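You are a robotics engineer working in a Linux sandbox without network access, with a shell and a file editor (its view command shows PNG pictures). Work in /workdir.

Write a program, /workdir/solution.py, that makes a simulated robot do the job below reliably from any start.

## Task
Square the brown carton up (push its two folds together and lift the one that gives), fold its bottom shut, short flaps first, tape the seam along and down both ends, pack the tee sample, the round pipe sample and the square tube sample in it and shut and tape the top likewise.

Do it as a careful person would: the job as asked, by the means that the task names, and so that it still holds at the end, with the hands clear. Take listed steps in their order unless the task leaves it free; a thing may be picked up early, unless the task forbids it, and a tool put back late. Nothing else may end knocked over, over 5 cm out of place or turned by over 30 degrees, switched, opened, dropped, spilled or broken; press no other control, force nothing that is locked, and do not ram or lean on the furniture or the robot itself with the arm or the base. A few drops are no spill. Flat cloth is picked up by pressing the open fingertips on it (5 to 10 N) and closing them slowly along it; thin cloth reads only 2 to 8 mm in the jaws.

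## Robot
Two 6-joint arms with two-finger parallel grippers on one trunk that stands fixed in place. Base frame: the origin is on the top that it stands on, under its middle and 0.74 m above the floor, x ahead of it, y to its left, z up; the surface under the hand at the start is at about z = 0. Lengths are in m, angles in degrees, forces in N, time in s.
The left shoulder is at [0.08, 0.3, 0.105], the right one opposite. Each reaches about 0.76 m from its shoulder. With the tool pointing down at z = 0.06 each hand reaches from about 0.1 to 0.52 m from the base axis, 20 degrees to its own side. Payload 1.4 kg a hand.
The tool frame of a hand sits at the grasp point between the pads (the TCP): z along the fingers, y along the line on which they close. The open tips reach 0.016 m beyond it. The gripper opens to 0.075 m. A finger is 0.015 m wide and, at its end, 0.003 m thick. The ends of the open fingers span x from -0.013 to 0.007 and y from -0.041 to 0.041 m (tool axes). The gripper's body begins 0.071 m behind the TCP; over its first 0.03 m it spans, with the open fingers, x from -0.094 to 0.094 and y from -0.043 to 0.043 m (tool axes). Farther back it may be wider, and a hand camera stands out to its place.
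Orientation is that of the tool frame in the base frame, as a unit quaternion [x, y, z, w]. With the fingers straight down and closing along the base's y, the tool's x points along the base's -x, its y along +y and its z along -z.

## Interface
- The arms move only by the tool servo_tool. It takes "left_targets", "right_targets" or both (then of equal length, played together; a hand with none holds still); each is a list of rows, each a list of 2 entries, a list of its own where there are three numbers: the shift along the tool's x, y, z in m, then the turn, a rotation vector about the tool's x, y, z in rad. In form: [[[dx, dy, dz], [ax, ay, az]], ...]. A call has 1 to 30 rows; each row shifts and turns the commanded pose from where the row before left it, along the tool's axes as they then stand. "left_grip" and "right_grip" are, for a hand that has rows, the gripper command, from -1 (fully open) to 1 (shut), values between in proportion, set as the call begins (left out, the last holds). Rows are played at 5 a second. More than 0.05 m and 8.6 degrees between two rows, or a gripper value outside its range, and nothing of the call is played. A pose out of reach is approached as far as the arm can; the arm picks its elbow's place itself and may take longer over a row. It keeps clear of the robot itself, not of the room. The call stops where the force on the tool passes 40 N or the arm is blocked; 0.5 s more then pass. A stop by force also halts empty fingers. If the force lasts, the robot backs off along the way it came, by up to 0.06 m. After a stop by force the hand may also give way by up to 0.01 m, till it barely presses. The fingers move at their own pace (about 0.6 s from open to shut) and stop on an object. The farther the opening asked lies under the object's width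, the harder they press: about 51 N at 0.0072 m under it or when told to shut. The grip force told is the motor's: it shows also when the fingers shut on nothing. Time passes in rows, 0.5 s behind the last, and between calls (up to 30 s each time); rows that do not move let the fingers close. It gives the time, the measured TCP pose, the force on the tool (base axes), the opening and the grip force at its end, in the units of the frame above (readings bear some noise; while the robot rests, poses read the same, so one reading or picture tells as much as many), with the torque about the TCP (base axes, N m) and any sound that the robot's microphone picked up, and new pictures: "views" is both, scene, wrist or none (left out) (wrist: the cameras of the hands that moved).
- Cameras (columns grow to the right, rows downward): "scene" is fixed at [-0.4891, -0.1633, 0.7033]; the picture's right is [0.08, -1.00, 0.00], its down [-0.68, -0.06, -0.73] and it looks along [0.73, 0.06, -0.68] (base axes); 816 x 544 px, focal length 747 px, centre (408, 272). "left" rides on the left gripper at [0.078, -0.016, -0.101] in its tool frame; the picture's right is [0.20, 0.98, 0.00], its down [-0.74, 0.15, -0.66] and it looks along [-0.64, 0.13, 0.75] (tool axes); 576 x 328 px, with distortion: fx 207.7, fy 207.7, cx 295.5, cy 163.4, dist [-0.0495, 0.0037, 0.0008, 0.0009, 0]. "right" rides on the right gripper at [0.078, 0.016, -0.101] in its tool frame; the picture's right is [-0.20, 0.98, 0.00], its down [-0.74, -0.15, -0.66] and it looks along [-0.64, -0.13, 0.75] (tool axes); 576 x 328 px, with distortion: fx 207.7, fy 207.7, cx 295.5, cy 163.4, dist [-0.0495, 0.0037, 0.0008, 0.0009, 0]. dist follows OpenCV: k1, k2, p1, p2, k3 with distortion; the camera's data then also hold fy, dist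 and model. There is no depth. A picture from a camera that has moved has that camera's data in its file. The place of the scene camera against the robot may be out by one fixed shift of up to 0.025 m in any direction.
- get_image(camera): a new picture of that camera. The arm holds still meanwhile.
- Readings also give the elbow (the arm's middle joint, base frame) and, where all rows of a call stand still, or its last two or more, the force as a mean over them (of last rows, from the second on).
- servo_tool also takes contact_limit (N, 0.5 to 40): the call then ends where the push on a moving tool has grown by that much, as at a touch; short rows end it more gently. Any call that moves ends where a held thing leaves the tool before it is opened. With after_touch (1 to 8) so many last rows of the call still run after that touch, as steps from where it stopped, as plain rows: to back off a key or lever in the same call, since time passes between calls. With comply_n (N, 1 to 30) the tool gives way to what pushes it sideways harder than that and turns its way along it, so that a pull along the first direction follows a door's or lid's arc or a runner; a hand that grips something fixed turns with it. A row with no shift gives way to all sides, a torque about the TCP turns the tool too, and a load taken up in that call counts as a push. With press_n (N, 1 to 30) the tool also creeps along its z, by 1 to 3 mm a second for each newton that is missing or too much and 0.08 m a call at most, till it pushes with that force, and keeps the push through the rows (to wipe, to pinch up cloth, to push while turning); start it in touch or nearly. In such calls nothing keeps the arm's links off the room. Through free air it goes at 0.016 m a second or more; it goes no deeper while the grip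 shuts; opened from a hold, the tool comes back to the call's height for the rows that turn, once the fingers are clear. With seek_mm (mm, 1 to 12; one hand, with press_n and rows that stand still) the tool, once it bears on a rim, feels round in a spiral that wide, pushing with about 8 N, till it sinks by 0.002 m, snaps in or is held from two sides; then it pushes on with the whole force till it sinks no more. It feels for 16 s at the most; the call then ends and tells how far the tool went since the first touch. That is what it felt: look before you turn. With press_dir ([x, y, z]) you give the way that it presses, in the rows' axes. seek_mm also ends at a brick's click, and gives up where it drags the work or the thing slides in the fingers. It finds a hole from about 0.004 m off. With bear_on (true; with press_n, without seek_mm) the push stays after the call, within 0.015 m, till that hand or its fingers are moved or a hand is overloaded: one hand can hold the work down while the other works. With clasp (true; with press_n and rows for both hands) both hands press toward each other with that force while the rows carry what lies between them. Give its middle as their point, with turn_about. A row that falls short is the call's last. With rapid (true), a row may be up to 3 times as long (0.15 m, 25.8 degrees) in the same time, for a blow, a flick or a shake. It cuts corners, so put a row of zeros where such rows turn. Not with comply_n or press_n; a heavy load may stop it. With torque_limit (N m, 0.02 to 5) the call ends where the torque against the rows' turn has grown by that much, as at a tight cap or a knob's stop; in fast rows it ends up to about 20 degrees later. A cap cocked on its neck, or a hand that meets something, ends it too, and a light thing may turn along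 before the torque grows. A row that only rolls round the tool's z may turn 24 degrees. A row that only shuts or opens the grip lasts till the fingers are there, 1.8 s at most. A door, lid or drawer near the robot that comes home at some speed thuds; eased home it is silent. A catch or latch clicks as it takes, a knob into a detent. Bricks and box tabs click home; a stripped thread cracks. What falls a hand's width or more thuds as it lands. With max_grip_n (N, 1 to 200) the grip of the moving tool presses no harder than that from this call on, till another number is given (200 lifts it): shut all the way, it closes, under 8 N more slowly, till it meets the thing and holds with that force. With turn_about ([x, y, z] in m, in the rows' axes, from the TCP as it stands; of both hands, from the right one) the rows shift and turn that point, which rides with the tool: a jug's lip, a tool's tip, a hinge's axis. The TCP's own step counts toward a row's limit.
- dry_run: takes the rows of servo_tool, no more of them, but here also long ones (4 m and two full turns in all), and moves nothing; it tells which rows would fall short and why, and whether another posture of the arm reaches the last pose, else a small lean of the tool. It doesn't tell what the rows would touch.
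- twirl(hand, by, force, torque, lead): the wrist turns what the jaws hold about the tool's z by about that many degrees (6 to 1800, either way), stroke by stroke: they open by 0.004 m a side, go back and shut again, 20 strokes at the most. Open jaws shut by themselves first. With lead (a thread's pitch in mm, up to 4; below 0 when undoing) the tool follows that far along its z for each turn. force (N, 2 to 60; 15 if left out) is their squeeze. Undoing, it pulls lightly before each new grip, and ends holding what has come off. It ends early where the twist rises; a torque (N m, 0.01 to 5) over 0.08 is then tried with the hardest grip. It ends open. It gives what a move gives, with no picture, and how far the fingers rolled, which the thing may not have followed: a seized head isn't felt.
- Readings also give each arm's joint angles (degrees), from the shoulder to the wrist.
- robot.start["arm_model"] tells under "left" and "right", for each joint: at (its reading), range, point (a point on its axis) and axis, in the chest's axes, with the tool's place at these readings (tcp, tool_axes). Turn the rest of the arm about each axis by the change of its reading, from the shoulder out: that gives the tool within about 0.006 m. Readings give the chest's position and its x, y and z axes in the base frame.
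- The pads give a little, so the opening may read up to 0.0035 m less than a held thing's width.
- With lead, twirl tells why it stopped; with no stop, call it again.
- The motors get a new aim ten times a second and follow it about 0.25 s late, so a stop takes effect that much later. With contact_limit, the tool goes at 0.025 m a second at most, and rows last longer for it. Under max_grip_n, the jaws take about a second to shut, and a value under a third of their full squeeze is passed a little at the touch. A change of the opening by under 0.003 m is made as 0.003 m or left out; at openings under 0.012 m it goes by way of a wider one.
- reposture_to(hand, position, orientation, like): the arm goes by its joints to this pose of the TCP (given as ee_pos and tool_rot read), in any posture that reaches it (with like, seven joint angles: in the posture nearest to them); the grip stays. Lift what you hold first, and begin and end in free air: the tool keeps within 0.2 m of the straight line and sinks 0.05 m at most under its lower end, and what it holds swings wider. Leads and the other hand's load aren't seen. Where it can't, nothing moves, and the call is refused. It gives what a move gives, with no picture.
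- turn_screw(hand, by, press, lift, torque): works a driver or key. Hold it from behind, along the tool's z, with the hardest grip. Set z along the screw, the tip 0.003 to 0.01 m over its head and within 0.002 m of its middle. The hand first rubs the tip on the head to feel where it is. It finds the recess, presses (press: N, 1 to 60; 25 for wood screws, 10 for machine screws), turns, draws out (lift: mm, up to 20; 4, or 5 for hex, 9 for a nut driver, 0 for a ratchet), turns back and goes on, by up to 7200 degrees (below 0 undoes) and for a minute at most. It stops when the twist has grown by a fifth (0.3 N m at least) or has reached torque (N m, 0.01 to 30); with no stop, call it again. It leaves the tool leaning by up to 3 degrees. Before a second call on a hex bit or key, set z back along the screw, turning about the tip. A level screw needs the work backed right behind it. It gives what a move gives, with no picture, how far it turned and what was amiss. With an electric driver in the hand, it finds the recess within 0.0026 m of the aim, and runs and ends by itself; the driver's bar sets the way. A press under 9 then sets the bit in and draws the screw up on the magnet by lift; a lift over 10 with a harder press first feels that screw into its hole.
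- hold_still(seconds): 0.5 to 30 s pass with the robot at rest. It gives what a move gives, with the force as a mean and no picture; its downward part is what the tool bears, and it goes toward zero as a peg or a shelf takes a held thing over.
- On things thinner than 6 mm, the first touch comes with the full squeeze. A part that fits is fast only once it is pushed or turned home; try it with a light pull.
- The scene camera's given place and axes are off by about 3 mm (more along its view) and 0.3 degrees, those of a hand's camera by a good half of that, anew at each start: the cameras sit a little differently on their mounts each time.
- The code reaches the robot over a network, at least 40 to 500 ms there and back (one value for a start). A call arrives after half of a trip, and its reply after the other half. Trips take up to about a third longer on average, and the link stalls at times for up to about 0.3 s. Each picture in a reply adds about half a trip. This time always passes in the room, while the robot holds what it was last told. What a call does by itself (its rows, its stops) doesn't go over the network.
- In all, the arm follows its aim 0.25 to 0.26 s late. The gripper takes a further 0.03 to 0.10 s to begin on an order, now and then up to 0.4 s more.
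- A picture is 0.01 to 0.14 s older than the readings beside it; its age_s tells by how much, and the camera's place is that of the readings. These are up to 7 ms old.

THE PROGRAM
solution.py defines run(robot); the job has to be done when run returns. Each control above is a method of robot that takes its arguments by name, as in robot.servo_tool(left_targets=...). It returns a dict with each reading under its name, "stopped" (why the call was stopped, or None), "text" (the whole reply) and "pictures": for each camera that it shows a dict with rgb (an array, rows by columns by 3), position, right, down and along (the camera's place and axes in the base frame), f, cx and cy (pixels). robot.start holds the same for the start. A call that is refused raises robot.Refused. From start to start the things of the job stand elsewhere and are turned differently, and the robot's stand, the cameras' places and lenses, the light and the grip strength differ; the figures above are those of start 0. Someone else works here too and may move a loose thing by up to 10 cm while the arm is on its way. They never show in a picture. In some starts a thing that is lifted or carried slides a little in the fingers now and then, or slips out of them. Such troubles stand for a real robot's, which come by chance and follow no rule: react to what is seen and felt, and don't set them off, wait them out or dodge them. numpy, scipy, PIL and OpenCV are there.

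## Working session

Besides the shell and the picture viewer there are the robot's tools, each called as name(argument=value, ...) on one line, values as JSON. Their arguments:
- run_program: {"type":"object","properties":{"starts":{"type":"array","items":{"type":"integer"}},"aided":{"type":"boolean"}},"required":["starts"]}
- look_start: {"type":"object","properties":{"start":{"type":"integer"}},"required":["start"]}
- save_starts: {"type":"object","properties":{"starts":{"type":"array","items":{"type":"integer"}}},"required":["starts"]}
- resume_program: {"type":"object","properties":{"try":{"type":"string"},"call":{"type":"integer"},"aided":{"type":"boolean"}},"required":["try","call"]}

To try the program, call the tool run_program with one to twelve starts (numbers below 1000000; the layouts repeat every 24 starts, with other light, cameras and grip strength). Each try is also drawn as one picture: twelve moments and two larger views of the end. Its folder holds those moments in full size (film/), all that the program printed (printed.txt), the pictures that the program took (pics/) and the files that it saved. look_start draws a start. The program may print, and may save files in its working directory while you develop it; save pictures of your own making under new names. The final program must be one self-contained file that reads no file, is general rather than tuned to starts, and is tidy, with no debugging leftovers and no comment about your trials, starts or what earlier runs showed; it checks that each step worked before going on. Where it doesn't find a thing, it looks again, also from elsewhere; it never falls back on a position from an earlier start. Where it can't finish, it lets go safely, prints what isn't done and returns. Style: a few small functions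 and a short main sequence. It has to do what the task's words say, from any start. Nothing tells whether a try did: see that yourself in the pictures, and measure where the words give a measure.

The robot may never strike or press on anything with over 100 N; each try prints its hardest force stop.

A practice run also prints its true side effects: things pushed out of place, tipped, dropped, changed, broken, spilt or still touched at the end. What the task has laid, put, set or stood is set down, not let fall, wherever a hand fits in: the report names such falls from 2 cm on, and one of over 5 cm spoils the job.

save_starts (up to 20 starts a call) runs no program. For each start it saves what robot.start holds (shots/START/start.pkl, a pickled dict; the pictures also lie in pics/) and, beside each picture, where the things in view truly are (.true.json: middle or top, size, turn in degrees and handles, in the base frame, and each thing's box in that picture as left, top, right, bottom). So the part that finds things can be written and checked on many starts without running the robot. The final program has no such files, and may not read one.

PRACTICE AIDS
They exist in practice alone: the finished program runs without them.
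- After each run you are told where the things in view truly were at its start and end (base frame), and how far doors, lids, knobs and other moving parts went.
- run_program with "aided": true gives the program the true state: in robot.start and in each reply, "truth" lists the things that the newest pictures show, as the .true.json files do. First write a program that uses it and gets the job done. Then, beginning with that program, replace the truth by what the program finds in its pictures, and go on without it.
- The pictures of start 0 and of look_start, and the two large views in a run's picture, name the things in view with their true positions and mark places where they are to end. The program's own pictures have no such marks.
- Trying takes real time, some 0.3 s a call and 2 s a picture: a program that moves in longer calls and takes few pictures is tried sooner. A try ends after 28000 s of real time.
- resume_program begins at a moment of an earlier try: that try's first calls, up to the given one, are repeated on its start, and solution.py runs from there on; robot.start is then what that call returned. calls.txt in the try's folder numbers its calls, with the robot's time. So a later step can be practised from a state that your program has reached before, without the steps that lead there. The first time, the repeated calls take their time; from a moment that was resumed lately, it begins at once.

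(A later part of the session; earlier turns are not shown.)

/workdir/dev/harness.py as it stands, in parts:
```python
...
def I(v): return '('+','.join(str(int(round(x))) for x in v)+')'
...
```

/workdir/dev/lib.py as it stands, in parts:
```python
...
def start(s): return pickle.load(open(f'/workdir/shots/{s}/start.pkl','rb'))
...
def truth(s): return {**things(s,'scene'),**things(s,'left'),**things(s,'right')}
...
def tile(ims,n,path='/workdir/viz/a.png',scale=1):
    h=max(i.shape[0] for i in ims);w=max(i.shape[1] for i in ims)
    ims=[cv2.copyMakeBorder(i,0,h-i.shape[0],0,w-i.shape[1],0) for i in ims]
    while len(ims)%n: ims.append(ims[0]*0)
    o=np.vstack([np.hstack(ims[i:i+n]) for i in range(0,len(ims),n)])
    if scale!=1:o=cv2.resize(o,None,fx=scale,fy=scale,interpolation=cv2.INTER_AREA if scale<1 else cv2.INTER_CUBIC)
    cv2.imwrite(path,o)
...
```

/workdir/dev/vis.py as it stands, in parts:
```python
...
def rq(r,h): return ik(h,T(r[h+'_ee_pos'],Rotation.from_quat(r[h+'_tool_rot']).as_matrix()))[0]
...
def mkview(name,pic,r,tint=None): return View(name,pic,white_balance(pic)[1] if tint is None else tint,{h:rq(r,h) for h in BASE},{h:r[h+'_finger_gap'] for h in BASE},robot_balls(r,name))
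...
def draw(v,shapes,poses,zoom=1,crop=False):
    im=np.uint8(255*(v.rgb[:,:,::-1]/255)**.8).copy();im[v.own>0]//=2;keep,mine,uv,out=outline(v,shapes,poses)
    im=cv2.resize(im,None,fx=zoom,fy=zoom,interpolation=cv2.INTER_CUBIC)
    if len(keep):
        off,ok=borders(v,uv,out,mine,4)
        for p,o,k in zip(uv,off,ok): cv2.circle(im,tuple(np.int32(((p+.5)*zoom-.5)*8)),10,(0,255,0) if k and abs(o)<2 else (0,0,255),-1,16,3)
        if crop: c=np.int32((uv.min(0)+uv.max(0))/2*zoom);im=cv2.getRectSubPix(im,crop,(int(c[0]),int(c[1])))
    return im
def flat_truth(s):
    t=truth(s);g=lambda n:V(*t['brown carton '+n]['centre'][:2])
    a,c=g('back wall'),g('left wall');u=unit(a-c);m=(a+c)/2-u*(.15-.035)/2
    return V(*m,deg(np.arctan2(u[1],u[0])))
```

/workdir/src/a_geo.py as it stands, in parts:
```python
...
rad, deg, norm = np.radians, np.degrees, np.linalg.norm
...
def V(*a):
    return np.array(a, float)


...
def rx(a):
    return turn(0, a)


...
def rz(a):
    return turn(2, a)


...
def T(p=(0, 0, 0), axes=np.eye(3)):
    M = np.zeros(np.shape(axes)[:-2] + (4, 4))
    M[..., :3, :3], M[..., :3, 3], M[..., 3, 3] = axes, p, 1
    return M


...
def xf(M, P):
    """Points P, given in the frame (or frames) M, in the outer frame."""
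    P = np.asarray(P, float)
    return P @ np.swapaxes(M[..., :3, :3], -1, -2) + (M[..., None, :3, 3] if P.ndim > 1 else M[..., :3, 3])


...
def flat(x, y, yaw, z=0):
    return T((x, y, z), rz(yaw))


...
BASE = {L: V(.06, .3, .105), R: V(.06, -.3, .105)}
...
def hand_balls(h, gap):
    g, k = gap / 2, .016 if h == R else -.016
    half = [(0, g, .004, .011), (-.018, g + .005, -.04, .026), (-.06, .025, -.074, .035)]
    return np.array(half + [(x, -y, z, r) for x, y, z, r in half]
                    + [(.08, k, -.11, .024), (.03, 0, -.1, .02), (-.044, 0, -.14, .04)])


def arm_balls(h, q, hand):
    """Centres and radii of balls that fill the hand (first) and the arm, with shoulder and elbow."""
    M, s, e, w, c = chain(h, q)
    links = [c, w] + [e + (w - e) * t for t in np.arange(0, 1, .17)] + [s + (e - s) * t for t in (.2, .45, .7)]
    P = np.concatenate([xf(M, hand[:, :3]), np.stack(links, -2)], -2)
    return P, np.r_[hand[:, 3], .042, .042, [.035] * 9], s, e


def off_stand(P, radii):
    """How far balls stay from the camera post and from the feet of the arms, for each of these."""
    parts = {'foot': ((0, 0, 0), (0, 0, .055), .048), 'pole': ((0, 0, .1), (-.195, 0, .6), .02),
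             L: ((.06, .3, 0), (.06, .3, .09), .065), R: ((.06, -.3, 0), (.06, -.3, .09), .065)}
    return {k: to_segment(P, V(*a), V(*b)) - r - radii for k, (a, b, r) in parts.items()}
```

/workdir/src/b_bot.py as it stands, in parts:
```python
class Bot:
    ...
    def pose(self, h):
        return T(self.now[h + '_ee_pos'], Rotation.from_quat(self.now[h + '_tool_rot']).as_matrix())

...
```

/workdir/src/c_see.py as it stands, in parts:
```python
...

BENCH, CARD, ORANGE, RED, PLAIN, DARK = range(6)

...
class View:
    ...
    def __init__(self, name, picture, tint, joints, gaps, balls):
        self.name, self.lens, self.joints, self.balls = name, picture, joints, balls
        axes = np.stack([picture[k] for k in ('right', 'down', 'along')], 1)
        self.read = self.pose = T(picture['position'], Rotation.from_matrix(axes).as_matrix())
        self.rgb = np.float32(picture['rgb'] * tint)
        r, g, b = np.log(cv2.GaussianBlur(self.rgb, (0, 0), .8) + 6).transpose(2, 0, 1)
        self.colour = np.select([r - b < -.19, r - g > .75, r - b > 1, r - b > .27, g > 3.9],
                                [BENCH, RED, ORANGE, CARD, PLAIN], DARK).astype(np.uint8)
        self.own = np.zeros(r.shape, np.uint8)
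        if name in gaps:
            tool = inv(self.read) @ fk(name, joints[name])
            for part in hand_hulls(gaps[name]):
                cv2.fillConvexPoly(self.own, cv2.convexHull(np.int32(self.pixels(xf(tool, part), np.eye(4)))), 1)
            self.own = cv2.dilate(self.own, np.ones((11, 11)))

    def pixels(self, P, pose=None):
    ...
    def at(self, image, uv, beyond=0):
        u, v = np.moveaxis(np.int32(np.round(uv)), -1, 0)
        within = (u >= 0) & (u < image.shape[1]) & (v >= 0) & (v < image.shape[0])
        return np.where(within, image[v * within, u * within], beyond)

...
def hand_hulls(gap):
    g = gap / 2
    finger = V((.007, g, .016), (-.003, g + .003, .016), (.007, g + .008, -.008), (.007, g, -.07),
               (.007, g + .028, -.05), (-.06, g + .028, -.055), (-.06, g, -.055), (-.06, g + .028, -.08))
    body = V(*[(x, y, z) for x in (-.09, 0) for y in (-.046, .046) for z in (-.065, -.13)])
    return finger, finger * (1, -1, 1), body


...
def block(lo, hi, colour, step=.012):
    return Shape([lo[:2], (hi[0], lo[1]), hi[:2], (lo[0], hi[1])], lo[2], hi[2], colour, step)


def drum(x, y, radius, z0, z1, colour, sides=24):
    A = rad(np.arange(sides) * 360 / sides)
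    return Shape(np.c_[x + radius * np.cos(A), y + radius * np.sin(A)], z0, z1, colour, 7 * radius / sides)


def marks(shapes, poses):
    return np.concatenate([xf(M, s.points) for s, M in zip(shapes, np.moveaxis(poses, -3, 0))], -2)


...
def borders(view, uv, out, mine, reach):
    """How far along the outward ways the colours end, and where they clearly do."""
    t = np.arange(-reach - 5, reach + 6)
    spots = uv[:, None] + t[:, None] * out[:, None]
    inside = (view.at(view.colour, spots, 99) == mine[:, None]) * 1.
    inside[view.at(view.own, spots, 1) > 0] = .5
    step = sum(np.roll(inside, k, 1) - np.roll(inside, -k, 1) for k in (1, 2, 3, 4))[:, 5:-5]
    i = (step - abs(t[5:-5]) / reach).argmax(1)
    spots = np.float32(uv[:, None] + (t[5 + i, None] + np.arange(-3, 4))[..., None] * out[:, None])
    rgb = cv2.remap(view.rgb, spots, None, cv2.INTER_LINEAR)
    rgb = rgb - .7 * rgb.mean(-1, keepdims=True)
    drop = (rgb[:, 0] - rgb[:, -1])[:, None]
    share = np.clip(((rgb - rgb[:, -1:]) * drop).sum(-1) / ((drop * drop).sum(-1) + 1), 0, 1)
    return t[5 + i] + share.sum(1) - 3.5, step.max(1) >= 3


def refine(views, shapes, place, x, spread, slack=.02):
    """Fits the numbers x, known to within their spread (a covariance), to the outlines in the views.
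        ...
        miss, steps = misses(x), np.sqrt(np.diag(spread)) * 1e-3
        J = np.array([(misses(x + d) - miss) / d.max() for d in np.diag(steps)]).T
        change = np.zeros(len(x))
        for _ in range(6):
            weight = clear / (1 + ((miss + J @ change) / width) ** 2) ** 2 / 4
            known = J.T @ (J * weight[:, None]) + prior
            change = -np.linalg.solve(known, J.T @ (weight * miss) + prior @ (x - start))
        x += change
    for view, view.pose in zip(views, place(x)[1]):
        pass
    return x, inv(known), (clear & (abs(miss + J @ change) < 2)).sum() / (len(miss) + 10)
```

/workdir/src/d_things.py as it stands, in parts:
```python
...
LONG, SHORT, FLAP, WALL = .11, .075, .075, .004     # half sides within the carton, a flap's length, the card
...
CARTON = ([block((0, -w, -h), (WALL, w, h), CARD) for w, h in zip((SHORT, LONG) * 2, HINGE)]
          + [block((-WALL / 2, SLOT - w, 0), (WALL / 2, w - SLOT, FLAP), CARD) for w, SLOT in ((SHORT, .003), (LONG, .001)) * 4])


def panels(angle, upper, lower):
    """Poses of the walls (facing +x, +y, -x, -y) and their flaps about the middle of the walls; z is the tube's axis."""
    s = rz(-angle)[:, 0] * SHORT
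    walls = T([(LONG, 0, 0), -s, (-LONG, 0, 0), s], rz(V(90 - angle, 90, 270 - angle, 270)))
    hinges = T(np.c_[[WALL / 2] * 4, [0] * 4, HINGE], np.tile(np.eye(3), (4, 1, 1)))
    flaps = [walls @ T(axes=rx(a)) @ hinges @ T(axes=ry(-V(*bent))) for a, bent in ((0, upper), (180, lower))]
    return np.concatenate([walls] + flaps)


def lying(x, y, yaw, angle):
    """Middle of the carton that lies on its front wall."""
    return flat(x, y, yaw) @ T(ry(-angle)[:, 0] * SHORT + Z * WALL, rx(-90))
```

```bash
cd /workdir
grep -l "135" dev/p1[3-9].py; cat dev/p13.py | head -30; grep -v '^ *$' runs/031*/printed.txt | cut -c1-170 | head -24; grep -n "def down" -A3 dev/base.py
```

```text
def fold(th): return V(.11+.15*np.cos(rad(th)),0,.004+.15*np.sin(rad(th)))
def cf(b):
    t=b.truth['brown carton'];return T((*t['centre'][:2],0),rz(t['yaw']))
def job(b):
    b.quiet=False;C=cf(b);u=C[:3,0]
    for i in range(10): b.robot.hold_still(seconds=30);b.n+=1
    b.move(R,b.goal[R],'held')
    b.push[R]=[];g=b.goal[R]
    for th in(80,65,50): b.move(R,shift(g,*(C[:3,:3]@(fold(th)-fold(90))+u*.0003*(90-th))),f'back{th}',ds=.01)
    for i in range(4): b.robot.hold_still(seconds=30);b.n+=1;b.move(R,b.goal[R],'rest')
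#85 hold t144 |r p(208,-103,96) e(2,-6,3) a(-1,-1,0) F(2,-1,5) g0 W135.0 B3/-0/0/-1 T2/-0/?/0 C(216,-84,2)y-69t0
#86 hold t150 |r p(208,-103,95) e(2,-6,3) a(-1,-1,0) F(2,-2,5) g0 W135.0 B3/-0/0/-1 T2/-0/?/0 C(216,-84,2)y-70t0
#87 back130 t152 |r p(218,-127,127) e(2,-3,3) a(-1,-1,0) F(-2,1,-4) g0 W118.2 B1/-0/0/-1 T1/-0/?/0 C(214,-82,2)y-69t0
#88 back115 t153 |r p(227,-156,147) e(-1,-1,2) a(0,0,0) F(-1,1,-3) g0 W103.6 B1/-0/0/-1 T1/-0/?/0 C(214,-82,2)y-69t0
#89 back100 t155 |r p(239,-190,159) e(-2,-1,2) a(0,0,0) F(2,6,3) g0 W92.7 B1/-0/0/-1 T1/-0/?/0 C(214,-82,2)y-69t0
#90 back85 t156 |r p(253,-227,161) e(-2,0,2) a(0,0,0) F(2,4,5) g0 W92.5 B1/-0/0/-1 T1/-0/?/0 C(214,-82,2)y-69t0
#91 wait t158 |r p(264,-256,181) e(-2,-1,3) a(0,-1,0) F(0,1,-3) g0 W92.5 B1/-0/0/-1 T1/-0/?/0 C(214,-82,2)y-69t0
   carton (213,-79,79) (-69,-1,0) W92
#92 pre t162 |r p(231,-232,73) e(-1,-1,-1) a(0,0,0) F(1,1,2) g0 W92.5 B1/-0/0/-1 T1/-0/?/0 C(214,-82,2)y-69t0
#93 pre t168 |l p(134,48,74) e(-1,-3,3) a(-1,1,0) F(-4,1,-3) g0 W92.5 B1/-0/0/-1 T1/-0/?/0 C(214,-82,2)y-69t0
#94 in t170 |l p(142,28,72) e(-1,0,0) a(0,0,0) F(-3,5,-2) g0 |r p(224,-208,71) e(0,0,-3) a(0,0,0) F(5,-4,2) g0 W92.5 B1/-0/0/-1 T1/-0/?/0 C(214,-82,2)y-69t0
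#95 clasp t171 |l p(150,22,77) e(7,-6,5) a(-2,-1,1) F(-4,8,-2) g0 |r p(220,-204,72) e(-3,4,-1) a(1,1,0) F(4,-5,1) g0 W89.6 B1/-0/0/-1 T1/-0/?/0 C(214,-81,2)y-70t0
   carton (214,-81,79) (-70,0,0) W90
#96 slide t175 |l p(208,-96,77) e(4,1,6) a(-1,-1,1) F(-5,12,-1) g0 |r p(306,-318,68) e(-7,1,-3) a(-1,3,0) F(-1,1,0) g0 W81.7 B1/1/0/-1 T1/?/?/0 C(279,-184,2)y-66t0
   carton (284,-194,77) (-67,3,-1) W82
#97 lift t176 |l p(210,-96,87) e(6,0,-10) a(1,0,1) F(-2,5,-6) g0 |r p(308,-318,90) e(-5,0,-6) a(0,2,0) F(2,-2,-4) g0 W78.8 B1/1/0/-1 T1/?/?/0 C(279,-186,16)y-66t5
   carton (287,-195,91) (-67,0,-4) W79
#98 lift t177 |l p(211,-96,111) e(7,0,-11) a(1,0,2) F(-1,6,-5) g0 |r p(308,-318,115) e(-5,1,-6) a(0,2,0) F(3,-2,-4) g0 W78.0 B1/1/0/-1 T1/?/?/0 C(271,-189,37)y-66t14
   carton (291,-194,110) (-68,0,-14) W78
#99 lift t179 |l p(217,-105,147) e(13,-9,0) a(-1,-2,2) F(0,2,-4) g0 |r p(301,-310,143) e(-12,8,-3) a(3,4,0) F(1,-1,-5) g0 W60.3 B1/1/0/-1 T1/?/?/0 C(277,-179,39)y-68t19
   carton (283,-195,112) (-69,-10,-2) W60
#100 lift t180 |l p(220,-110,175) e(17,-14,4) a(-3,-3,2) F(1,1,-4) g0 |r p(299,-308,170) e(-14,11,-1) a(3,4,0) F(0,0,-4) g0 W56.8 B1/1/0/-1 T1/?/?/0 C(276,-177,45)y-68t23
   carton (281,-193,118) (-70,-13,-2) W57
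#101 lift t182 |l p(222,-112,202) e(18,-16,5) a(-3,-3,2) F(0,1,-4) g0 |r p(302,-307,200) e(-11,12,3) a(3,3,0) F(-3,3,-4) g0 W79.0 B1/1/0/-1 T1/-0/?/0 C(268,-156,2)y-71t0
43:def down(yaw=0,out=0,side=0):
44-    """tool pointing down, its -x toward yaw, fingers leaning out along -x and to the left"""
45-    return rz(yaw)@ry(-out)@rx(side)@np.diag([-1.,1,-1])
46-def lerp(A,B,t): return T(A[:3,3]+(B[:3,3]-A[:3,3])*t,A[:3,:3]@rot(rotvec(A[:3,:3].T@B[:3,:3])*t))
```

```bash
cd /workdir; grep -n "130" dev/p1[4-9].py | cut -c1-60; head -24 dev/p17.py; grep -v '^ *$' runs/027*/printed.txt | cut -c1-150 | head -14;  grep -v '^ *$' runs/024*/printed.txt | cut -c1-250 | head -14; grep -v '^ *$' runs/025*/printed.txt | cut -c1-190 | head -12
```

```text
dev/p15.py:7:    for th in(130,115,100,85): b.move(R,shift(g
P0=V(0,0,.016)
def cnow(b,G,z):
    if 'MOCK' in globals(): return G
    M=cpose(b);cshow(b);return T(M[:3,3]*(1,1,0)+(0,0,z),rz(yaw_of(M)))
def job(b):
    G=T((.30,-.26,.079),rz(-77));sg={L:-1,R:1};y0,z0=.005,.02
    C=cnow(b,T((.285,-.213,.079),rz(-68)),.079);b.world['carton']=box(C,(-.114,-.126,-.079),(.114,.126,.079))
    def both(h,C,d=0): return C@T((-.114-d,y0,z0),rx(70)@ry(116))@TIP if h==L else T(xf(C,(.116+d,y0,z0)),rz(yaw_of(C))@rx(56)@ry(37)@down(-90))@TIP
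    def go(Cs,F,tag,**kw):
        u=Cs[-1][:3,0];b.push={L:[(u*F,P0)],R:[(-u*F,P0)]}
        b.play({h:[both(h,c) for c in Cs] for h in(L,R)},tag=tag,**kw);cshow(b)
    b.travel(R,both(R,C,.025),'pre');b.travel(L,both(L,C,.025),'pre',grip=-.8)
    b.play({h:line(b.goal[h],both(h,C),.006) for h in sg},tag='in')
    go([C]*4,5,'clasp',views='both')
    go(line(C,shift(C,0,0,.015),.005,2),5,'lift')
    go(line(shift(C,0,0,.015),shift(G,0,0,.015),.008,2),5,'carry')
    at=lambda a,d:G@T((0,0,.126*np.sin(rad(a))+.079*np.cos(rad(a))-.079+d),rx(-a))
    for a in range(0,90,15): go([at(k,.012) for k in range(a+3,a+16,3)],5,f'turn{a+15}',views='scene' if a%30 else 'none')
    go(line(at(90,.012),at(90,-.002),.004)+[at(90,-.002)]*2,5,'down')
    b.push={L:[],R:[]};b.play({h:[b.goal[h]]*2+line(b.goal[h],both(h,at(90,0),.025),.006) for h in sg},tag='out',views='scene');cshow(b)
#72 held t382 |r p(252,-182,177) e(-7,2,6) a(1,0,0) F(0,-2,0) g0 W89.3 B0/-0/0/0 T8/?/?/0 C(204,-100,6)y-62t2
#73 back80 t383 |r p(273,-212,171) e(0,-2,3) a(-1,-1,0) F(3,2,5) g0 W77.5 B0/-0/0/0 T1/?/?/0 C(205,-98,4)y-61t1
#74 back65 t385 |r p(292,-249,161) e(0,-2,4) a(0,-2,0) F(-2,1,3) g0 W41.2 B0/-0/0/0 T1/?/?/0 C(205,-98,2)y-61t0
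#75 back50 t387 |r p(310,-281,140) e(0,-2,4) a(-1,-1,0) F(0,1,4) g0 W41.2 B0/-0/0/0 T1/?/?/0 C(205,-98,2)y-61t0
#77 rest t418 |r p(310,-283,138) e(0,-3,2) a(-1,-1,0) F(-2,1,1) g0 W41.2 B0/-0/0/0 T1/?/?/0 C(205,-98,2)y-61t0
#79 rest t449 |r p(310,-283,137) e(-1,-3,1) a(-1,-1,0) F(-2,0,1) g0 W41.2 B0/-0/0/0 T1/?/?/0 C(205,-98,2)y-61t0
#81 rest t481 |r p(310,-284,136) e(-1,-4,1) a(-1,0,0) F(-1,0,0) g0 W41.2 B0/-0/0/0 T1/?/?/0 C(205,-98,2)y-61t0
#83 rest t512 |r p(310,-283,135) e(-1,-3,0) a(-1,0,0) F(-1,0,1) g0 W41.2 B0/-0/0/0 T1/?/?/0 C(205,-98,2)y-61t0
END call 83
52 38 28 0.009 z0 -2.1 L (-113,8,6) (9,-20,0) F5 x251 z7.8 W2.0|F10 x249 z8.1 W2.0|F16 x247 z8.2 W2.0|F22 x245 z7.8 W2.0|F28 x243 z7.5 W2.0|up x245 z11.9 W3.0|up x245 z18.1 W5.1
  after 2.0
80 46 28 0.007 z0 -1.6 L (-91,25,19) (0,1,-5) F5 x248 z6.5 W2.0|F10 x247 z6.7 W2.0|F16 x230 z12.0 W2.0|F22 x154 z56.0 W2.0|up x157 z58.5 W2.0|up x161 z60.9 W2.0
  after 2.0
   >> ["left hand out of reach, approached as far as the arm can: row 2 (row 2: the arm would meet the robot's body; short by 0.009 m and 2.0 degrees)"]
ABORT stop 
END call 91
#53 th10 t65 |r p(348,-309,44) e(10,8,-1) a(3,-3,-1) F(12,-23,0) g0 |l p(156,8,19) e(5,2,-2) a(0,-1,1) F(-6,20,22) g0 W10.4 B0/-0/0/0 T0/?/0/0 C(208,-94,2)y-57t0
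#54 th14 t66 |r p(347,-307,54) e(9,8,-2) a(3,-3,-1) F(15,-22,3) g0 |l p(155,8,19) e(5,2,-2) a(0,-1,1) F(-5,20,20) g0 W14.3 B0/-0/0/0 T0/?/0/0 C(209,-94,2)y-57t0
#55 th20 t67 |r p(342,-303,72) e(7,7,0) a(3,-2,0) F(13,-18,4) g0 |l p(155,8,19) e(4,1,-2) a(0,-1,1) F(-6,16,17) g0 W21.1 B0/-0/0/0 T0/?/0/0 C(208,-94,2)y-58t0
#56 th28 t68 |r p(332,-295,94) e(3,6,3) a(2,-1,0) F(13,-15,6) g0 |l p(154,8,19) e(3,2,-2) a(0,0,1) F(-5,14,16) g0 W30.5 B0/-0/0/0 T0/?/0/0 C(207,-95,2)y-58t0
#57 th38 t70 |r p(320,-282,117) e(-2,5,5) a(2,-1,-1) F(9,-10,6) g0 |l p(152,8,19) e(2,2,-2) a(0,0,1) F(-3,11,16) g0 W41.6 B0/-0/0/0 T0/?/?/0 C(206,-97,2)y-59t0
#58 th50 t71 |r p(306,-259,140) e(-3,8,5) a(2,0,0) F(4,-7,3) g0 |l p(151,8,18) e(1,2,-2) a(0,0,1) F(-2,9,17) g0 W54.8 B0/-0/0/0 T0/?/?/0 C(206,-97,2)y-59t0
#59 th62 t73 |r p(291,-236,156) e(-4,8,3) a(2,0,0) F(3,-4,0) g0 |l p(150,8,19) e(0,2,-2) a(0,0,1) F(-1,5,17) g0 W66.8 B0/-0/0/0 T0/?/?/0 C(206,-98,2)y-59t0
#60 th76 t74 |r p(274,-210,166) e(-4,5,0) a(1,1,0) F(2,-3,-2) g0 |l p(150,8,19) e(-1,2,-2) a(0,0,1) F(0,5,16) g0 W79.1 B0/-0/0/0 T0/?/?/0 C(205,-98,3)y-60t0
#61 th90 t76 |r p(252,-185,171) e(-7,-1,0) a(0,2,0) F(0,-5,-4) g0 |l p(149,9,17) e(-2,2,-3) a(1,1,1) F(-2,5,14) g0 W90.2 B0/-0/0/0 T6/?/?/0 C(201,-100,4)y-62t0
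#62 rel t79 |r p(291,-240,175) e(1,-4,5) a(-1,-2,0) F(-6,-1,-5) g0 W60.3 B0/-0/0/0 T1/?/?/0 C(205,-98,11)y-60t5
#63 wait t85 |r p(292,-239,176) e(2,-3,5) a(-1,-2,0) F(-6,-1,-5) g0 W31.4 B0/-0/0/0 T1/?/?/0 C(204,-98,2)y-60t0
END call 63
```

```bash
cd /workdir; cat > /tmp/m.py <<'E'
exec(open('/workdir/dev/vis.py').read())
for s,n in((12,4),(13,7),(34,9),(34,13),(34,15)):
    d=[e[1] for e in pickle.load(open(f'/workdir/runs/064_start{s}/log.pkl','rb')) if e[1]['n']==n][0];r=d['r']
    B={h:arm_balls(h,rq(r,h),hand_balls(h,r[h+'_finger_gap'])) for h in BASE};P,a=B[L][:2];Q,c=B[R][:2]
    g=norm(P[:,None]-Q,axis=-1)-a[:,None]-c;i,j=np.unravel_index(g.argmin(),g.shape)
    print(s,n,I(rq(r,L)),I(rq(r,R)),'arm',round(g.min(),3),i,j,I(P[i]*1000),{k:(round(v.min(),3),v.argmin(),I(P[v.argmin()]*1000)) for k,v in off_stand(P,a).items() if k!=L})
E
python3 /tmp/m.py; cat runs/064_start34/calls.txt | sed -n 9,10p | cut -c1-200
```

```text
12 4 (-84,43,45,75,-21,-67) (-60,-10,80,60,0,-1) arm 0.061 5 18 (154,-209,224) {'foot': (np.float64(0.146), np.int64(6), '(18,-167,194)'), 'pole': (np.float64(0.111), np.int64(13), '(90,20,322)'), 'right': (np.float64(0.061), np.int64(0), '(137,-192,125)')}
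13 7 (-86,37,58,70,-23,-70) (-60,-10,81,60,-1,0) arm 0.064 5 18 (139,-191,215) {'foot': (np.float64(0.127), np.int64(6), '(3,-151,184)'), 'pole': (np.float64(0.108), np.int64(13), '(80,39,331)'), 'right': (np.float64(0.068), np.int64(0), '(123,-173,116)')}
34 9 (-102,-8,120,74,-38,22) (-60,-10,79,60,0,0) arm 0.276 10 11 (14,72,333) {'foot': (np.float64(0.062), np.int64(5), '(49,75,168)'), 'pole': (np.float64(0.045), np.int64(9), '(15,79,259)'), 'right': (np.float64(0.264), np.int64(2), '(81,47,195)')}
34 13 (-102,-9,120,74,-39,23) (-60,-10,79,60,0,0) arm 0.278 10 11 (13,74,333) {'foot': (np.float64(0.063), np.int64(5), '(50,78,169)'), 'pole': (np.float64(0.046), np.int64(9), '(15,81,259)'), 'right': (np.float64(0.265), np.int64(2), '(81,49,195)')}
34 15 (-37,-48,130,70,20,15) (-60,-10,79,60,0,0) arm 0.4 5 19 (134,171,244) {'foot': (np.float64(0.186), np.int64(0), '(136,183,143)'), 'pole': (np.float64(0.191), np.int64(5), '(134,171,244)'), 'right': (np.float64(0.401), np.int64(5), '(134,171,244)')}
9 18.8 s servo_tool
10 20.3 s servo_tool
```

View /workdir/runs/064_start34/film.png

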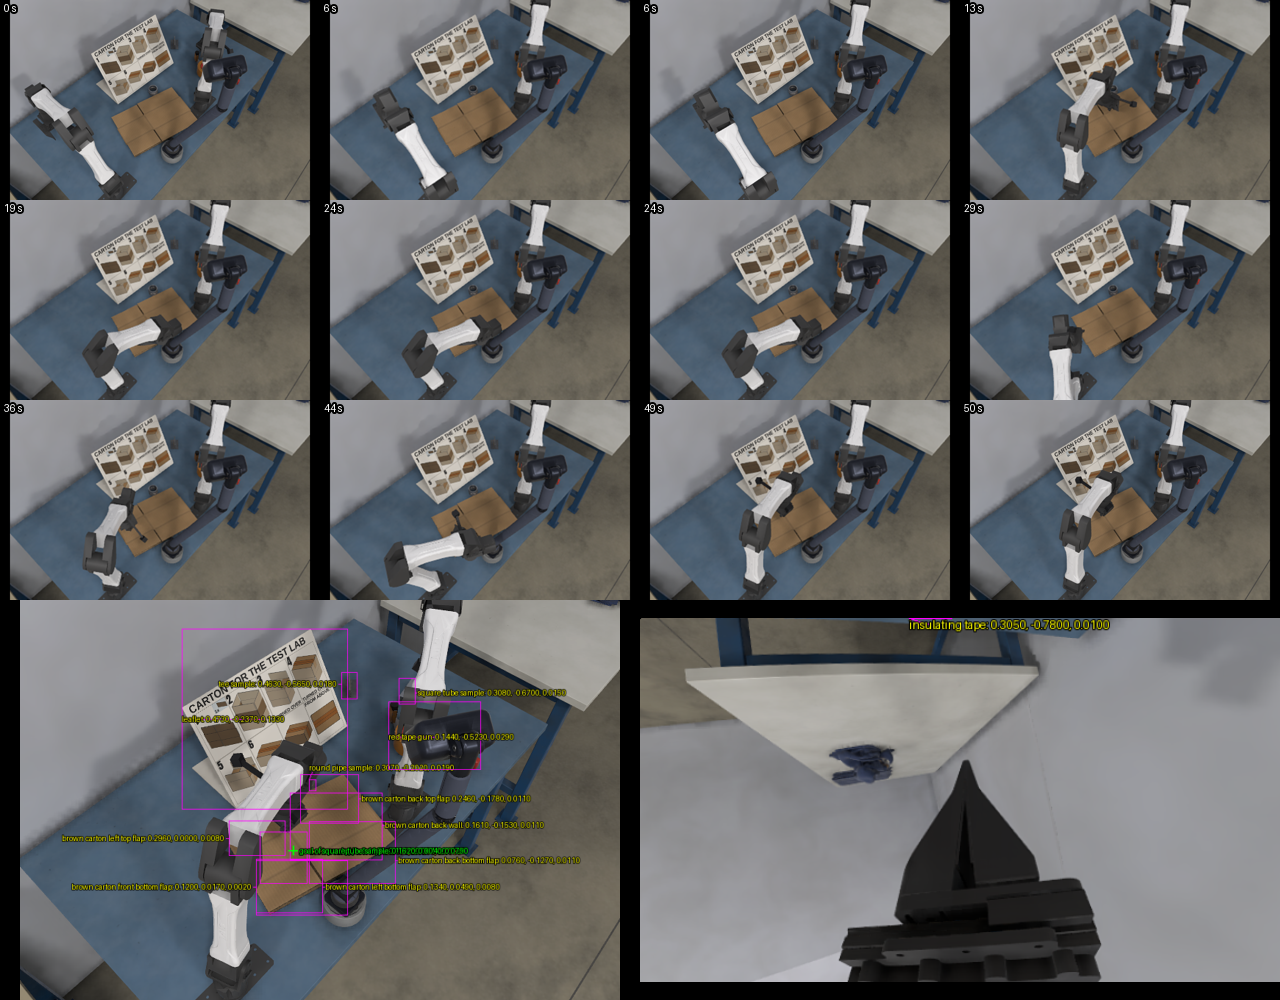

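```bash
cd /workdir; head -c 1500 dev/fitcol2.py; grep -l dry_run dev/p*.py; cat > /tmp/m.py <<'E'
exec(open('/workdir/dev/vis.py').read())
for s,n in((12,4),(13,7),(34,9),(34,15)):
    d=[e[1] for e in pickle.load(open(f'/workdir/runs/064_start{s}/log.pkl','rb')) if e[1]['n']==n][0];r=d['r']
    P,a,sh,e=arm_balls(L,rq(r,L),hand_balls(L,r['left_finger_gap']));print(s,n,*[I(p*1000) for p in P[:11]],'s',I(sh*1e3),'e',I(e*1e3))
E
python3 /tmp/m.py; cat dev/p2.py | head -30
```

```text
from tools import *
from scipy.optimize import minimize
Ms,J,Y,H,Q=pickle.load(open('col.pkl','rb'))
def seg(P,A,B):
    d=B-A;t=np.clip(((P-A)*d).sum(-1)/np.maximum((d*d).sum(-1),1e-9),0,1);return np.linalg.norm(P-A-t[...,None]*d,axis=-1)
x0=np.array([[0,.036,0,.012],[0,-.036,0,.012],[.085,.016,-.108,.025],[-.06,.03,-.07,.035],[-.06,-.03,-.07,.035],[-.02,.045,-.04,.025],[-.02,-.045,-.04,.025],[-.044,0,-.14,.04],[.03,0,-.1,.02]])
n=x0.size
def parts(x,i):
    S=x[:n].reshape(-1,4);P=np.einsum('nij,kj->nki',Ms[i,:3,:3],S[:,:3])+Ms[i,None,:3,3];r=S[:,3]
    rb,ru,hb,rp,hp,rl,sl,r6,r4,rf=x[n:]
    d1=seg(P,V(.06,-.3,0),V(.06,-.3,hb))-rb-r;d2=seg(P,J[i,0][:,None],J[i,1][:,None])-ru-r
    A=np.concatenate([P,J[i,3][:,None],J[i,2][:,None]]+[(J[i,1]+(J[i,2]-J[i,1])*t)[:,None] for t in np.arange(0,1,.125)],1);ra=np.r_[r,r6,r4,[rf]*8]
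    d3=seg(A,V(0,0,0),V(0,0,hp))-rp-ra;d4=seg(A,V(0,0,.1),V(-sl*5,0,.6))-rl-ra;d5=seg(A,V(.06,.3,0),V(.06,.3,.2))-rb-ra
    return np.stack([d.min(1) for d in(d1,d2,d3,d4,d5)],1)
clear=lambda x,i=slice(None):parts(x,i).min(1)
x=np.r_[x0.ravel(),.055,.035,.08,.055,.06,.025,.04,.04,.04,.035];c=clear(x)
far=Y&(c>.04);print(far.sum());
for i in np.where(far)[0][:40]: print(H[i],Q[i].round(),Ms[i,:3,3].round(2),c[i].round(3))
i=np.where(c<.04)[0];s=np.where(Y[i],-1,1)
f=lambda z:np.logaddexp(0,-s*clear(z,i)/.002).clip(0,6).sum()+20000*((z-x)**2).sum()
z=minimize(f,x,method='L-BFGS-B').x;print(z[:n].reshape(-1,4).round(3),z[n:].round(3));c=clear(z,i)
print('badev/p1.py
dev/p5.py
12 4 (137,-192,125) (137,-181,171) (167,-161,217) (137,-192,125) (135,-190,172) (154,-209,224) (18,-167,194) (70,-163,205) (120,-167,272) (110,-161,296) (108,-140,366) s (62,280,105) e (82,102,299)
13 7 (123,-173,116) (123,-162,162) (151,-143,209) (123,-173,116) (120,-172,164) (139,-191,215) (3,-151,184) (55,-146,195) (104,-150,263) (94,-145,287) (92,-125,358) s (62,280,105) e (73,123,317)
34 9 (141,107,140) (109,92,171) (81,47,195) (141,107,140) (102,97,166) (49,75,168) (97,188,246) (90,137,231) (31,78,238) (15,79,259) (14,72,333) s (56,280,105) e (63,317,366)
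34 15 (136,183,143) (143,197,188) (176,196,235) (136,183,143) (134,192,190) (134,171,244) (66,291,199) (106,259,214) (137,230,286) (134,244,308) (106,265,373) s (76,288,105) e (-80,407,281)
def run(robot):
    r=robot.start;cmd={h:pose_of(r,h) for h in BASE};log=[]
    def go(h,path,tag,views='none',**kw):
        while path:
            r=robot.servo_tool(**{h+'_targets':rows_of(cmd[h],path[:30])},views=views if len(path)<=30 else 'none',**kw);cmd[h]=path[:30][-1];path=path[30:]
        M=pose_of(r,h);print(tag,'t',r['time'],'p',M[:3,3],'err',(M[:3,3]-cmd[h][:3,3])*1000,deg(rotvec(M[:3,:3]@cmd[h][:3,:3].T)).round(2),'F',r[h+'_wrist_force'],r[h+'_moment'],r['stopped'])
        log.append((tag,h,cmd[h].copy(),r));return r
    h='right';rng=np.random.default_rng(0)
    for i in range(14):
        q=V(rng.uniform(-70,-10),rng.uniform(-20,20),rng.uniform(60,85),rng.uniform(20,70),rng.uniform(-50,50),rng.uniform(-90,90))
        g=fk(h,q);go(h,jline(h,cmd[h],g)+[g]*3,'free')
    # gripper on show
    for i,q in enumerate([V(-120,-20,70,40,0,0),V(-120,-20,70,40,0,90),V(-120,-20,70,40,0,-90),V(-150,-10,70,70,0,0)]):
        g=fk(h,q);go(h,jline(h,cmd[h],g)+[g]*3,'show','scene',right_grip=-1 if i%2==0 else 1)
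    g=fk(h,V(-60,0,90,60,0,0));go(h,jline(h,cmd[h],g),'back')
    g=T((.27,-.48,.06),down(-40,0));go(h,jline(h,cmd[h],g)+[g]*3,'above',right_grip=1)
    r=go(h,line(g,T((.27,-.48,-.02),down(-40,0)),.005),'touch',contact_limit=8);print(r['text'])
    cmd[h]=pose_of(r,h)
    go(h,[cmd[h]]*3,'still')
    for dz in (.03,.03,-.03):
        g=T(cmd[h][:3,3]+V(0,0,dz),cmd[h][:3,:3]);go(h,line(cmd[h],g)+[g]*3,'up')
    for i in range(9):
        g=T(cmd[h][:3,3]+V(0,0,-.007),cmd[h][:3,:3]);r=go(h,[g]*3,'press')
    g=T(cmd[h][:3,3]+V(0,0,.1),cmd[h][:3,:3]);go(h,line(cmd[h],g)+[g]*3,'up')
    g=T(cmd[h][:3,3]+V(0,0,.15),cmd[h][:3,:3]);r=go(h,line(cmd[h],g),'short');print(r['text']);cmd[h]=pose_of(r,h)
    g=T(cmd[h][:3,3]+V(0,0,-.05),cmd[h][:3,:3]);go(h,line(cmd[h],g)+[g]*3,'down')
    pickle.dump(log,open('log.pkl','wb'))
    print('\n'*30)
```

```bash
cd /workdir; python3 - <<'E'
s=open('src/c_see.py').read()
s=s.replace("BENCH, CARD, ORANGE, RED, PLAIN, DARK = range(6)","BENCH, CARD, ORANGE, RED, GREEN, PLAIN = range(6)")
s=s.replace("""np.select([r - b < -.19, r - g > .75, r - b > 1, r - b > .27, g > 3.9],
                                [BENCH, RED, ORANGE, CARD, PLAIN], DARK).astype(np.uint8)""","""np.select([np.minimum(g - r, g - b) > .25, r - b < -.19, r - g > .7, r - b > .9, r - b > .27],
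                                [GREEN, BENCH, RED, ORANGE, CARD], PLAIN).astype(np.uint8)""")
s=s.replace("share.sum(1) - 3.5,","share.sum(1) - 3.2,")
s=s.replace("""    for view, view.pose in zip(views, place(x)[1]):
        pass
""","")
s=s.replace("""            self.own = cv2.dilate(self.own, np.ones((11, 11)))
""","""            self.own = cv2.dilate(self.own, np.ones((9, 9)))
""")
s=s.replace("for y in (-.046, .046) for z in (-.065, -.13)","for y in (-.044, .044) for z in (-.068, -.11)").replace("for x in (-.09, 0) for y","for x in (-.09, -.005) for y")
s+='''

def search(views, shapes, poses, moves, blur):
    """How well the colours in the views suit the shapes after each of the moves."""
    P = marks(shapes, poses)
    mine = np.concatenate([[s.colour] * len(s.points) for s in shapes])
    pick = np.random.default_rng(0).permutation(len(P))[:160]
    P, mine, middle = P[pick], mine[pick], P.mean(0) * (1, 1, 0)
    feet = P[P[:, 2] < P[:, 2].min() + .025] * (1, 1, 0)
    ring = feet + (feet - middle) / (norm(feet - middle, axis=1)[:, None] + 1e-6) * (.012 + blur)
    score = np.zeros(len(moves))
    for view in views:
        size = max(.7, blur * view.lens['f'] / norm(view.pose[:3, 3] - xf(moves[len(moves) // 2], middle)) / 2)
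        for colour in list(np.unique(mine)) + [BENCH]:
            fits = np.where(view.colour == colour, 1, np.where(view.colour == BENCH, -1.5, -.4)) * (view.own == 0)
            points = ring if colour == BENCH else P[mine == colour]
            values = view.at(cv2.GaussianBlur(np.float32(fits), (0, 0), size), view.pixels(xf(moves, points)))
            score += values.mean(1) * .5 if colour == BENCH else values.sum(1) / len(P)
    return score
'''
open('src/c_see.py','w').write(s)
s=open('src/d_things.py').read()
s=s.replace("block((-WALL / 2, SLOT - w, 0), (WALL / 2, w - SLOT, FLAP), CARD) for w, SLOT in ((SHORT, .003), (LONG, .001)) * 4","block((-WALL / 2, WALL - w, 0), (WALL / 2, w - WALL, FLAP), CARD) for w in (SHORT, LONG) * 4")
s=s.replace('''

def panels''','''LEAFLET = [block((-.21, -.001, 0), (.21, .001, .282), PLAIN, .02)] * 2
LEAVES = T([(0, -.096, 0), (0, .096, 0)], rx(V(-20, 20)))
GUN = [drum(.038, .01, .053, .005, .053, ORANGE), drum(.038, .01, .035, .005, .055, RED),
       block((-.153, -.028, .015), (-.028, -.006, .043), RED, .008)]


def panels''')
open('src/d_things.py','w').write(s)
E
sed -i 's/^PAL=.*/PAL=np.uint8([(200,100,0),(60,120,170),(0,160,255),(0,0,255),(0,255,0),(220,220,220)])/' dev/vis.py
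cat > /tmp/m.py <<'E'
exec(open('/workdir/dev/vis.py').read())
ims=[];ALL=sorted(int(x) for x in os.listdir('/workdir/shots'))
def grid(x0,x1,y0,y1,d,A): return np.array(np.meshgrid(np.arange(x0,x1,d),np.arange(y0,y1,d),A)).reshape(3,-1).T
mv=lambda G:T(G*(1,1,0),rz(G[:,2]))
for s in ALL:
    r=start(s);vs=[mkview(c,r['pictures'][c],r) for c in('scene',)];t=truth(s);o=[s];t0=time.time()
    for n,sh,P,G in(('flat',CARTON,lying(0,0,0,2)@panels(2,[0]*4,[0]*4),grid(-.05,.5,-.45,.25,.02,range(-160,20,8))),('leaflet',LEAFLET,LEAVES,grid(.2,.75,-.5,.4,.025,range(-150,30,8))),('red tape gun',GUN,np.array([np.eye(4)]*3),grid(0,.7,-.8,.1,.025,range(-180,180,20)))):
        sc=search(vs,sh,P,mv(G),.015);x=G[sc.argmax()];x,C,q=refine(vs,sh,lambda x:(flat(*x)@P,[v.read for v in vs]),x,np.diag(V(.03,.03,10)**2),.03)
        try: x0=flat_truth(s) if n=='flat' else V(*t[n]['centre'][:2],t[n]['yaw'])
        except KeyError: continue
        o+=[n[0],I((x-x0)*(1000,1000,1)),f'{q:.2f}']
        if s in(0,9,22) and n!='flat': ims.append(draw(vs[0],sh,flat(*x)@P,1 if n[0]=='l' else 3,(500,380)))
    print(*o,end=' | ')
print(time.time()-t0);tile(ims,3)
E
python3 /tmp/m.py
```

```text
0 f (-15,-3,1) 0.84 l (-22,9,0) 0.25 r (-1,-365,50) 0.00 | 1 l (-27,364,9) 0.31 r (-42,-93,-189) 0.19 | 2 f (0,-10,0) 0.66 l (8,134,-100) 0.16 r (1,-16,-1) 0.72 | 3 f (-6,13,0) 0.84 l (321,-445,23) 0.06 r (-5,13,-1) 0.82 | 4 f (-3,16,0) 0.86 l (-164,152,6) 0.17 r (-401,-390,-230) 0.00 | 5 f (-4,-5,1) 0.76 l (-38,156,-50) 0.16 r (-26,-390,-70) 0.00 | 6 f (7,-3,0) 0.82 l (95,93,-107) 0.06 r (-401,-390,-130) 0.00 | 7 f (-10,-6,0) 0.84 l (-151,137,0) 0.09 r (-12,-5,0) 0.77 | 8 f (-11,-6,0) 0.84 l (-157,130,9) 0.10 r (-12,-4,0) 0.73 | 9 f (-20,15,0) 0.88 l (27,321,-12) 0.10 r (20,80,-190) 0.56 | 10 f (2,18,0) 0.89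 r (-144,-252,115) 0.00 | 11 f (14,-8,0) 0.80 l (128,91,90) 0.12 r (11,-14,0) 0.82 | 12 f (-4,-7,1) 0.72 l (76,323,3) 0.02 r (-2,-11,-1) 0.68 | 13 f (-10,-15,0) 0.88 l (116,325,-84) 0.06 r (-151,530,110) 0.00 | 14 f (49,62,-3) 0.11 l (110,340,47) 0.00 r (-121,555,90) 0.00 | 15 f (0,15,0) 0.88 l (37,434,-8) 0.02 r (1,14,0) 0.88 | 16 f (-14,11,0) 0.66 l (66,369,-21) 0.04 r (-26,46,-70) 0.61 | 17 f (12,16,-1) 0.84 l (130,-33,-91) 0.13 r (10,15,1) 0.72 | 18 f (-3,11,0) 0.79 l (188,256,-79) 0.08 r (-1,6,-1) 0.82 | 19 l (57,149,79) 0.07 r (62,54,-210) 0.38 | 20 f (20,1,0) 0.88 l (21,5,0) 0.24 r (24,0,-1) 0.88 | 22 f (-1,-18,0) 0.76 l (160,79,50) 0.03 r (-1,-26,-1) 0.79 | 23 f (15,13,0) 0.75 l (379,125,13) 0.17 r (13,79,-128) 0.39 | 24 f (-10,-8,1) 0.70 l (-13,143,88) 0.29 r (-401,-390,-230) 0.00 | 25 l (5,-9,0) 0.25 r (-471,-249,110) 0.00 | 26 f (-7,16,0) 0.89 l (369,275,-77) 0.00 r (-10,14,-1) 0.87 | 27 f (16,4,0) 0.73 l (146,330,4) 0.04 r (17,-3,-2) 0.84 | 28 f (6,-13,0) 0.84 l (320,-468,19) 0.11 r (-401,-390,110) 0.00 | 29 f (12,-1,0) 0.86 l (-146,140,5) 0.09 r (-401,-390,-90) 0.00 | 30 f (15,12,0) 0.71 l (106,110,-110) 0.03 r (-401,-390,-230) 0.00 | 31 f (-2,-19,0) 0.87 l (108,320,5) 0.02 r (-401,-390,-90) 0.00 | 32 f (8,9,0) 0.85 l (45,160,-105) 0.00 r (-401,-390,-230) 0.00 | 33 f (12,-7,0) 0.72 l (-25,167,-8) 0.04 r (-401,-320,-230) 0.00 | 34 f (16,7,0) 0.90 l (206,421,72) 0.03 r (306,423,95) 0.00 | 35 f (6,-12,0) 0.63 l (142,276,71) 0.17 r (3,-18,0) 0.78 | 36 f (1,19,0) 0.88 l (76,349,0) 0.03 r (3,14,-1) 0.87 | 37 f (-9,16,0) 0.90 l (318,74,-13) 0.12 r (99,-295,90) 0.00 | 38 f (-1,-2,0) 0.68 l (52,155,90) 0.33 r (-471,-320,-130) 0.00 | 39 f (19,-3,0) 0.86 l (196,270,-11) 0.07 r (19,-3,1) 0.80 | 40 f (0,5,0) 0.89 l (-17,22,0) 0.37 r (-471,-249,-190) 0.00 | 41 f (6,-7,0)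 0.78 l (26,297,44) 0.11 r (20,2,-1) 0.57 | 43 l (281,-65,62) 0.22 r (-30,-84,-189) 0.16 | 46 f (11,19,0) 0.74 l (159,143,113) 0.10 r (6,13,-1) 0.66 | 1.1481115818023682
```

View /workdir/viz/a.png

```text
read_image /workdir/viz/a.png failed: ret.returncode=1, ret.stderr=b'convert: the picture is 7344x3264 pixels; each side may be at most 4096\n'
```

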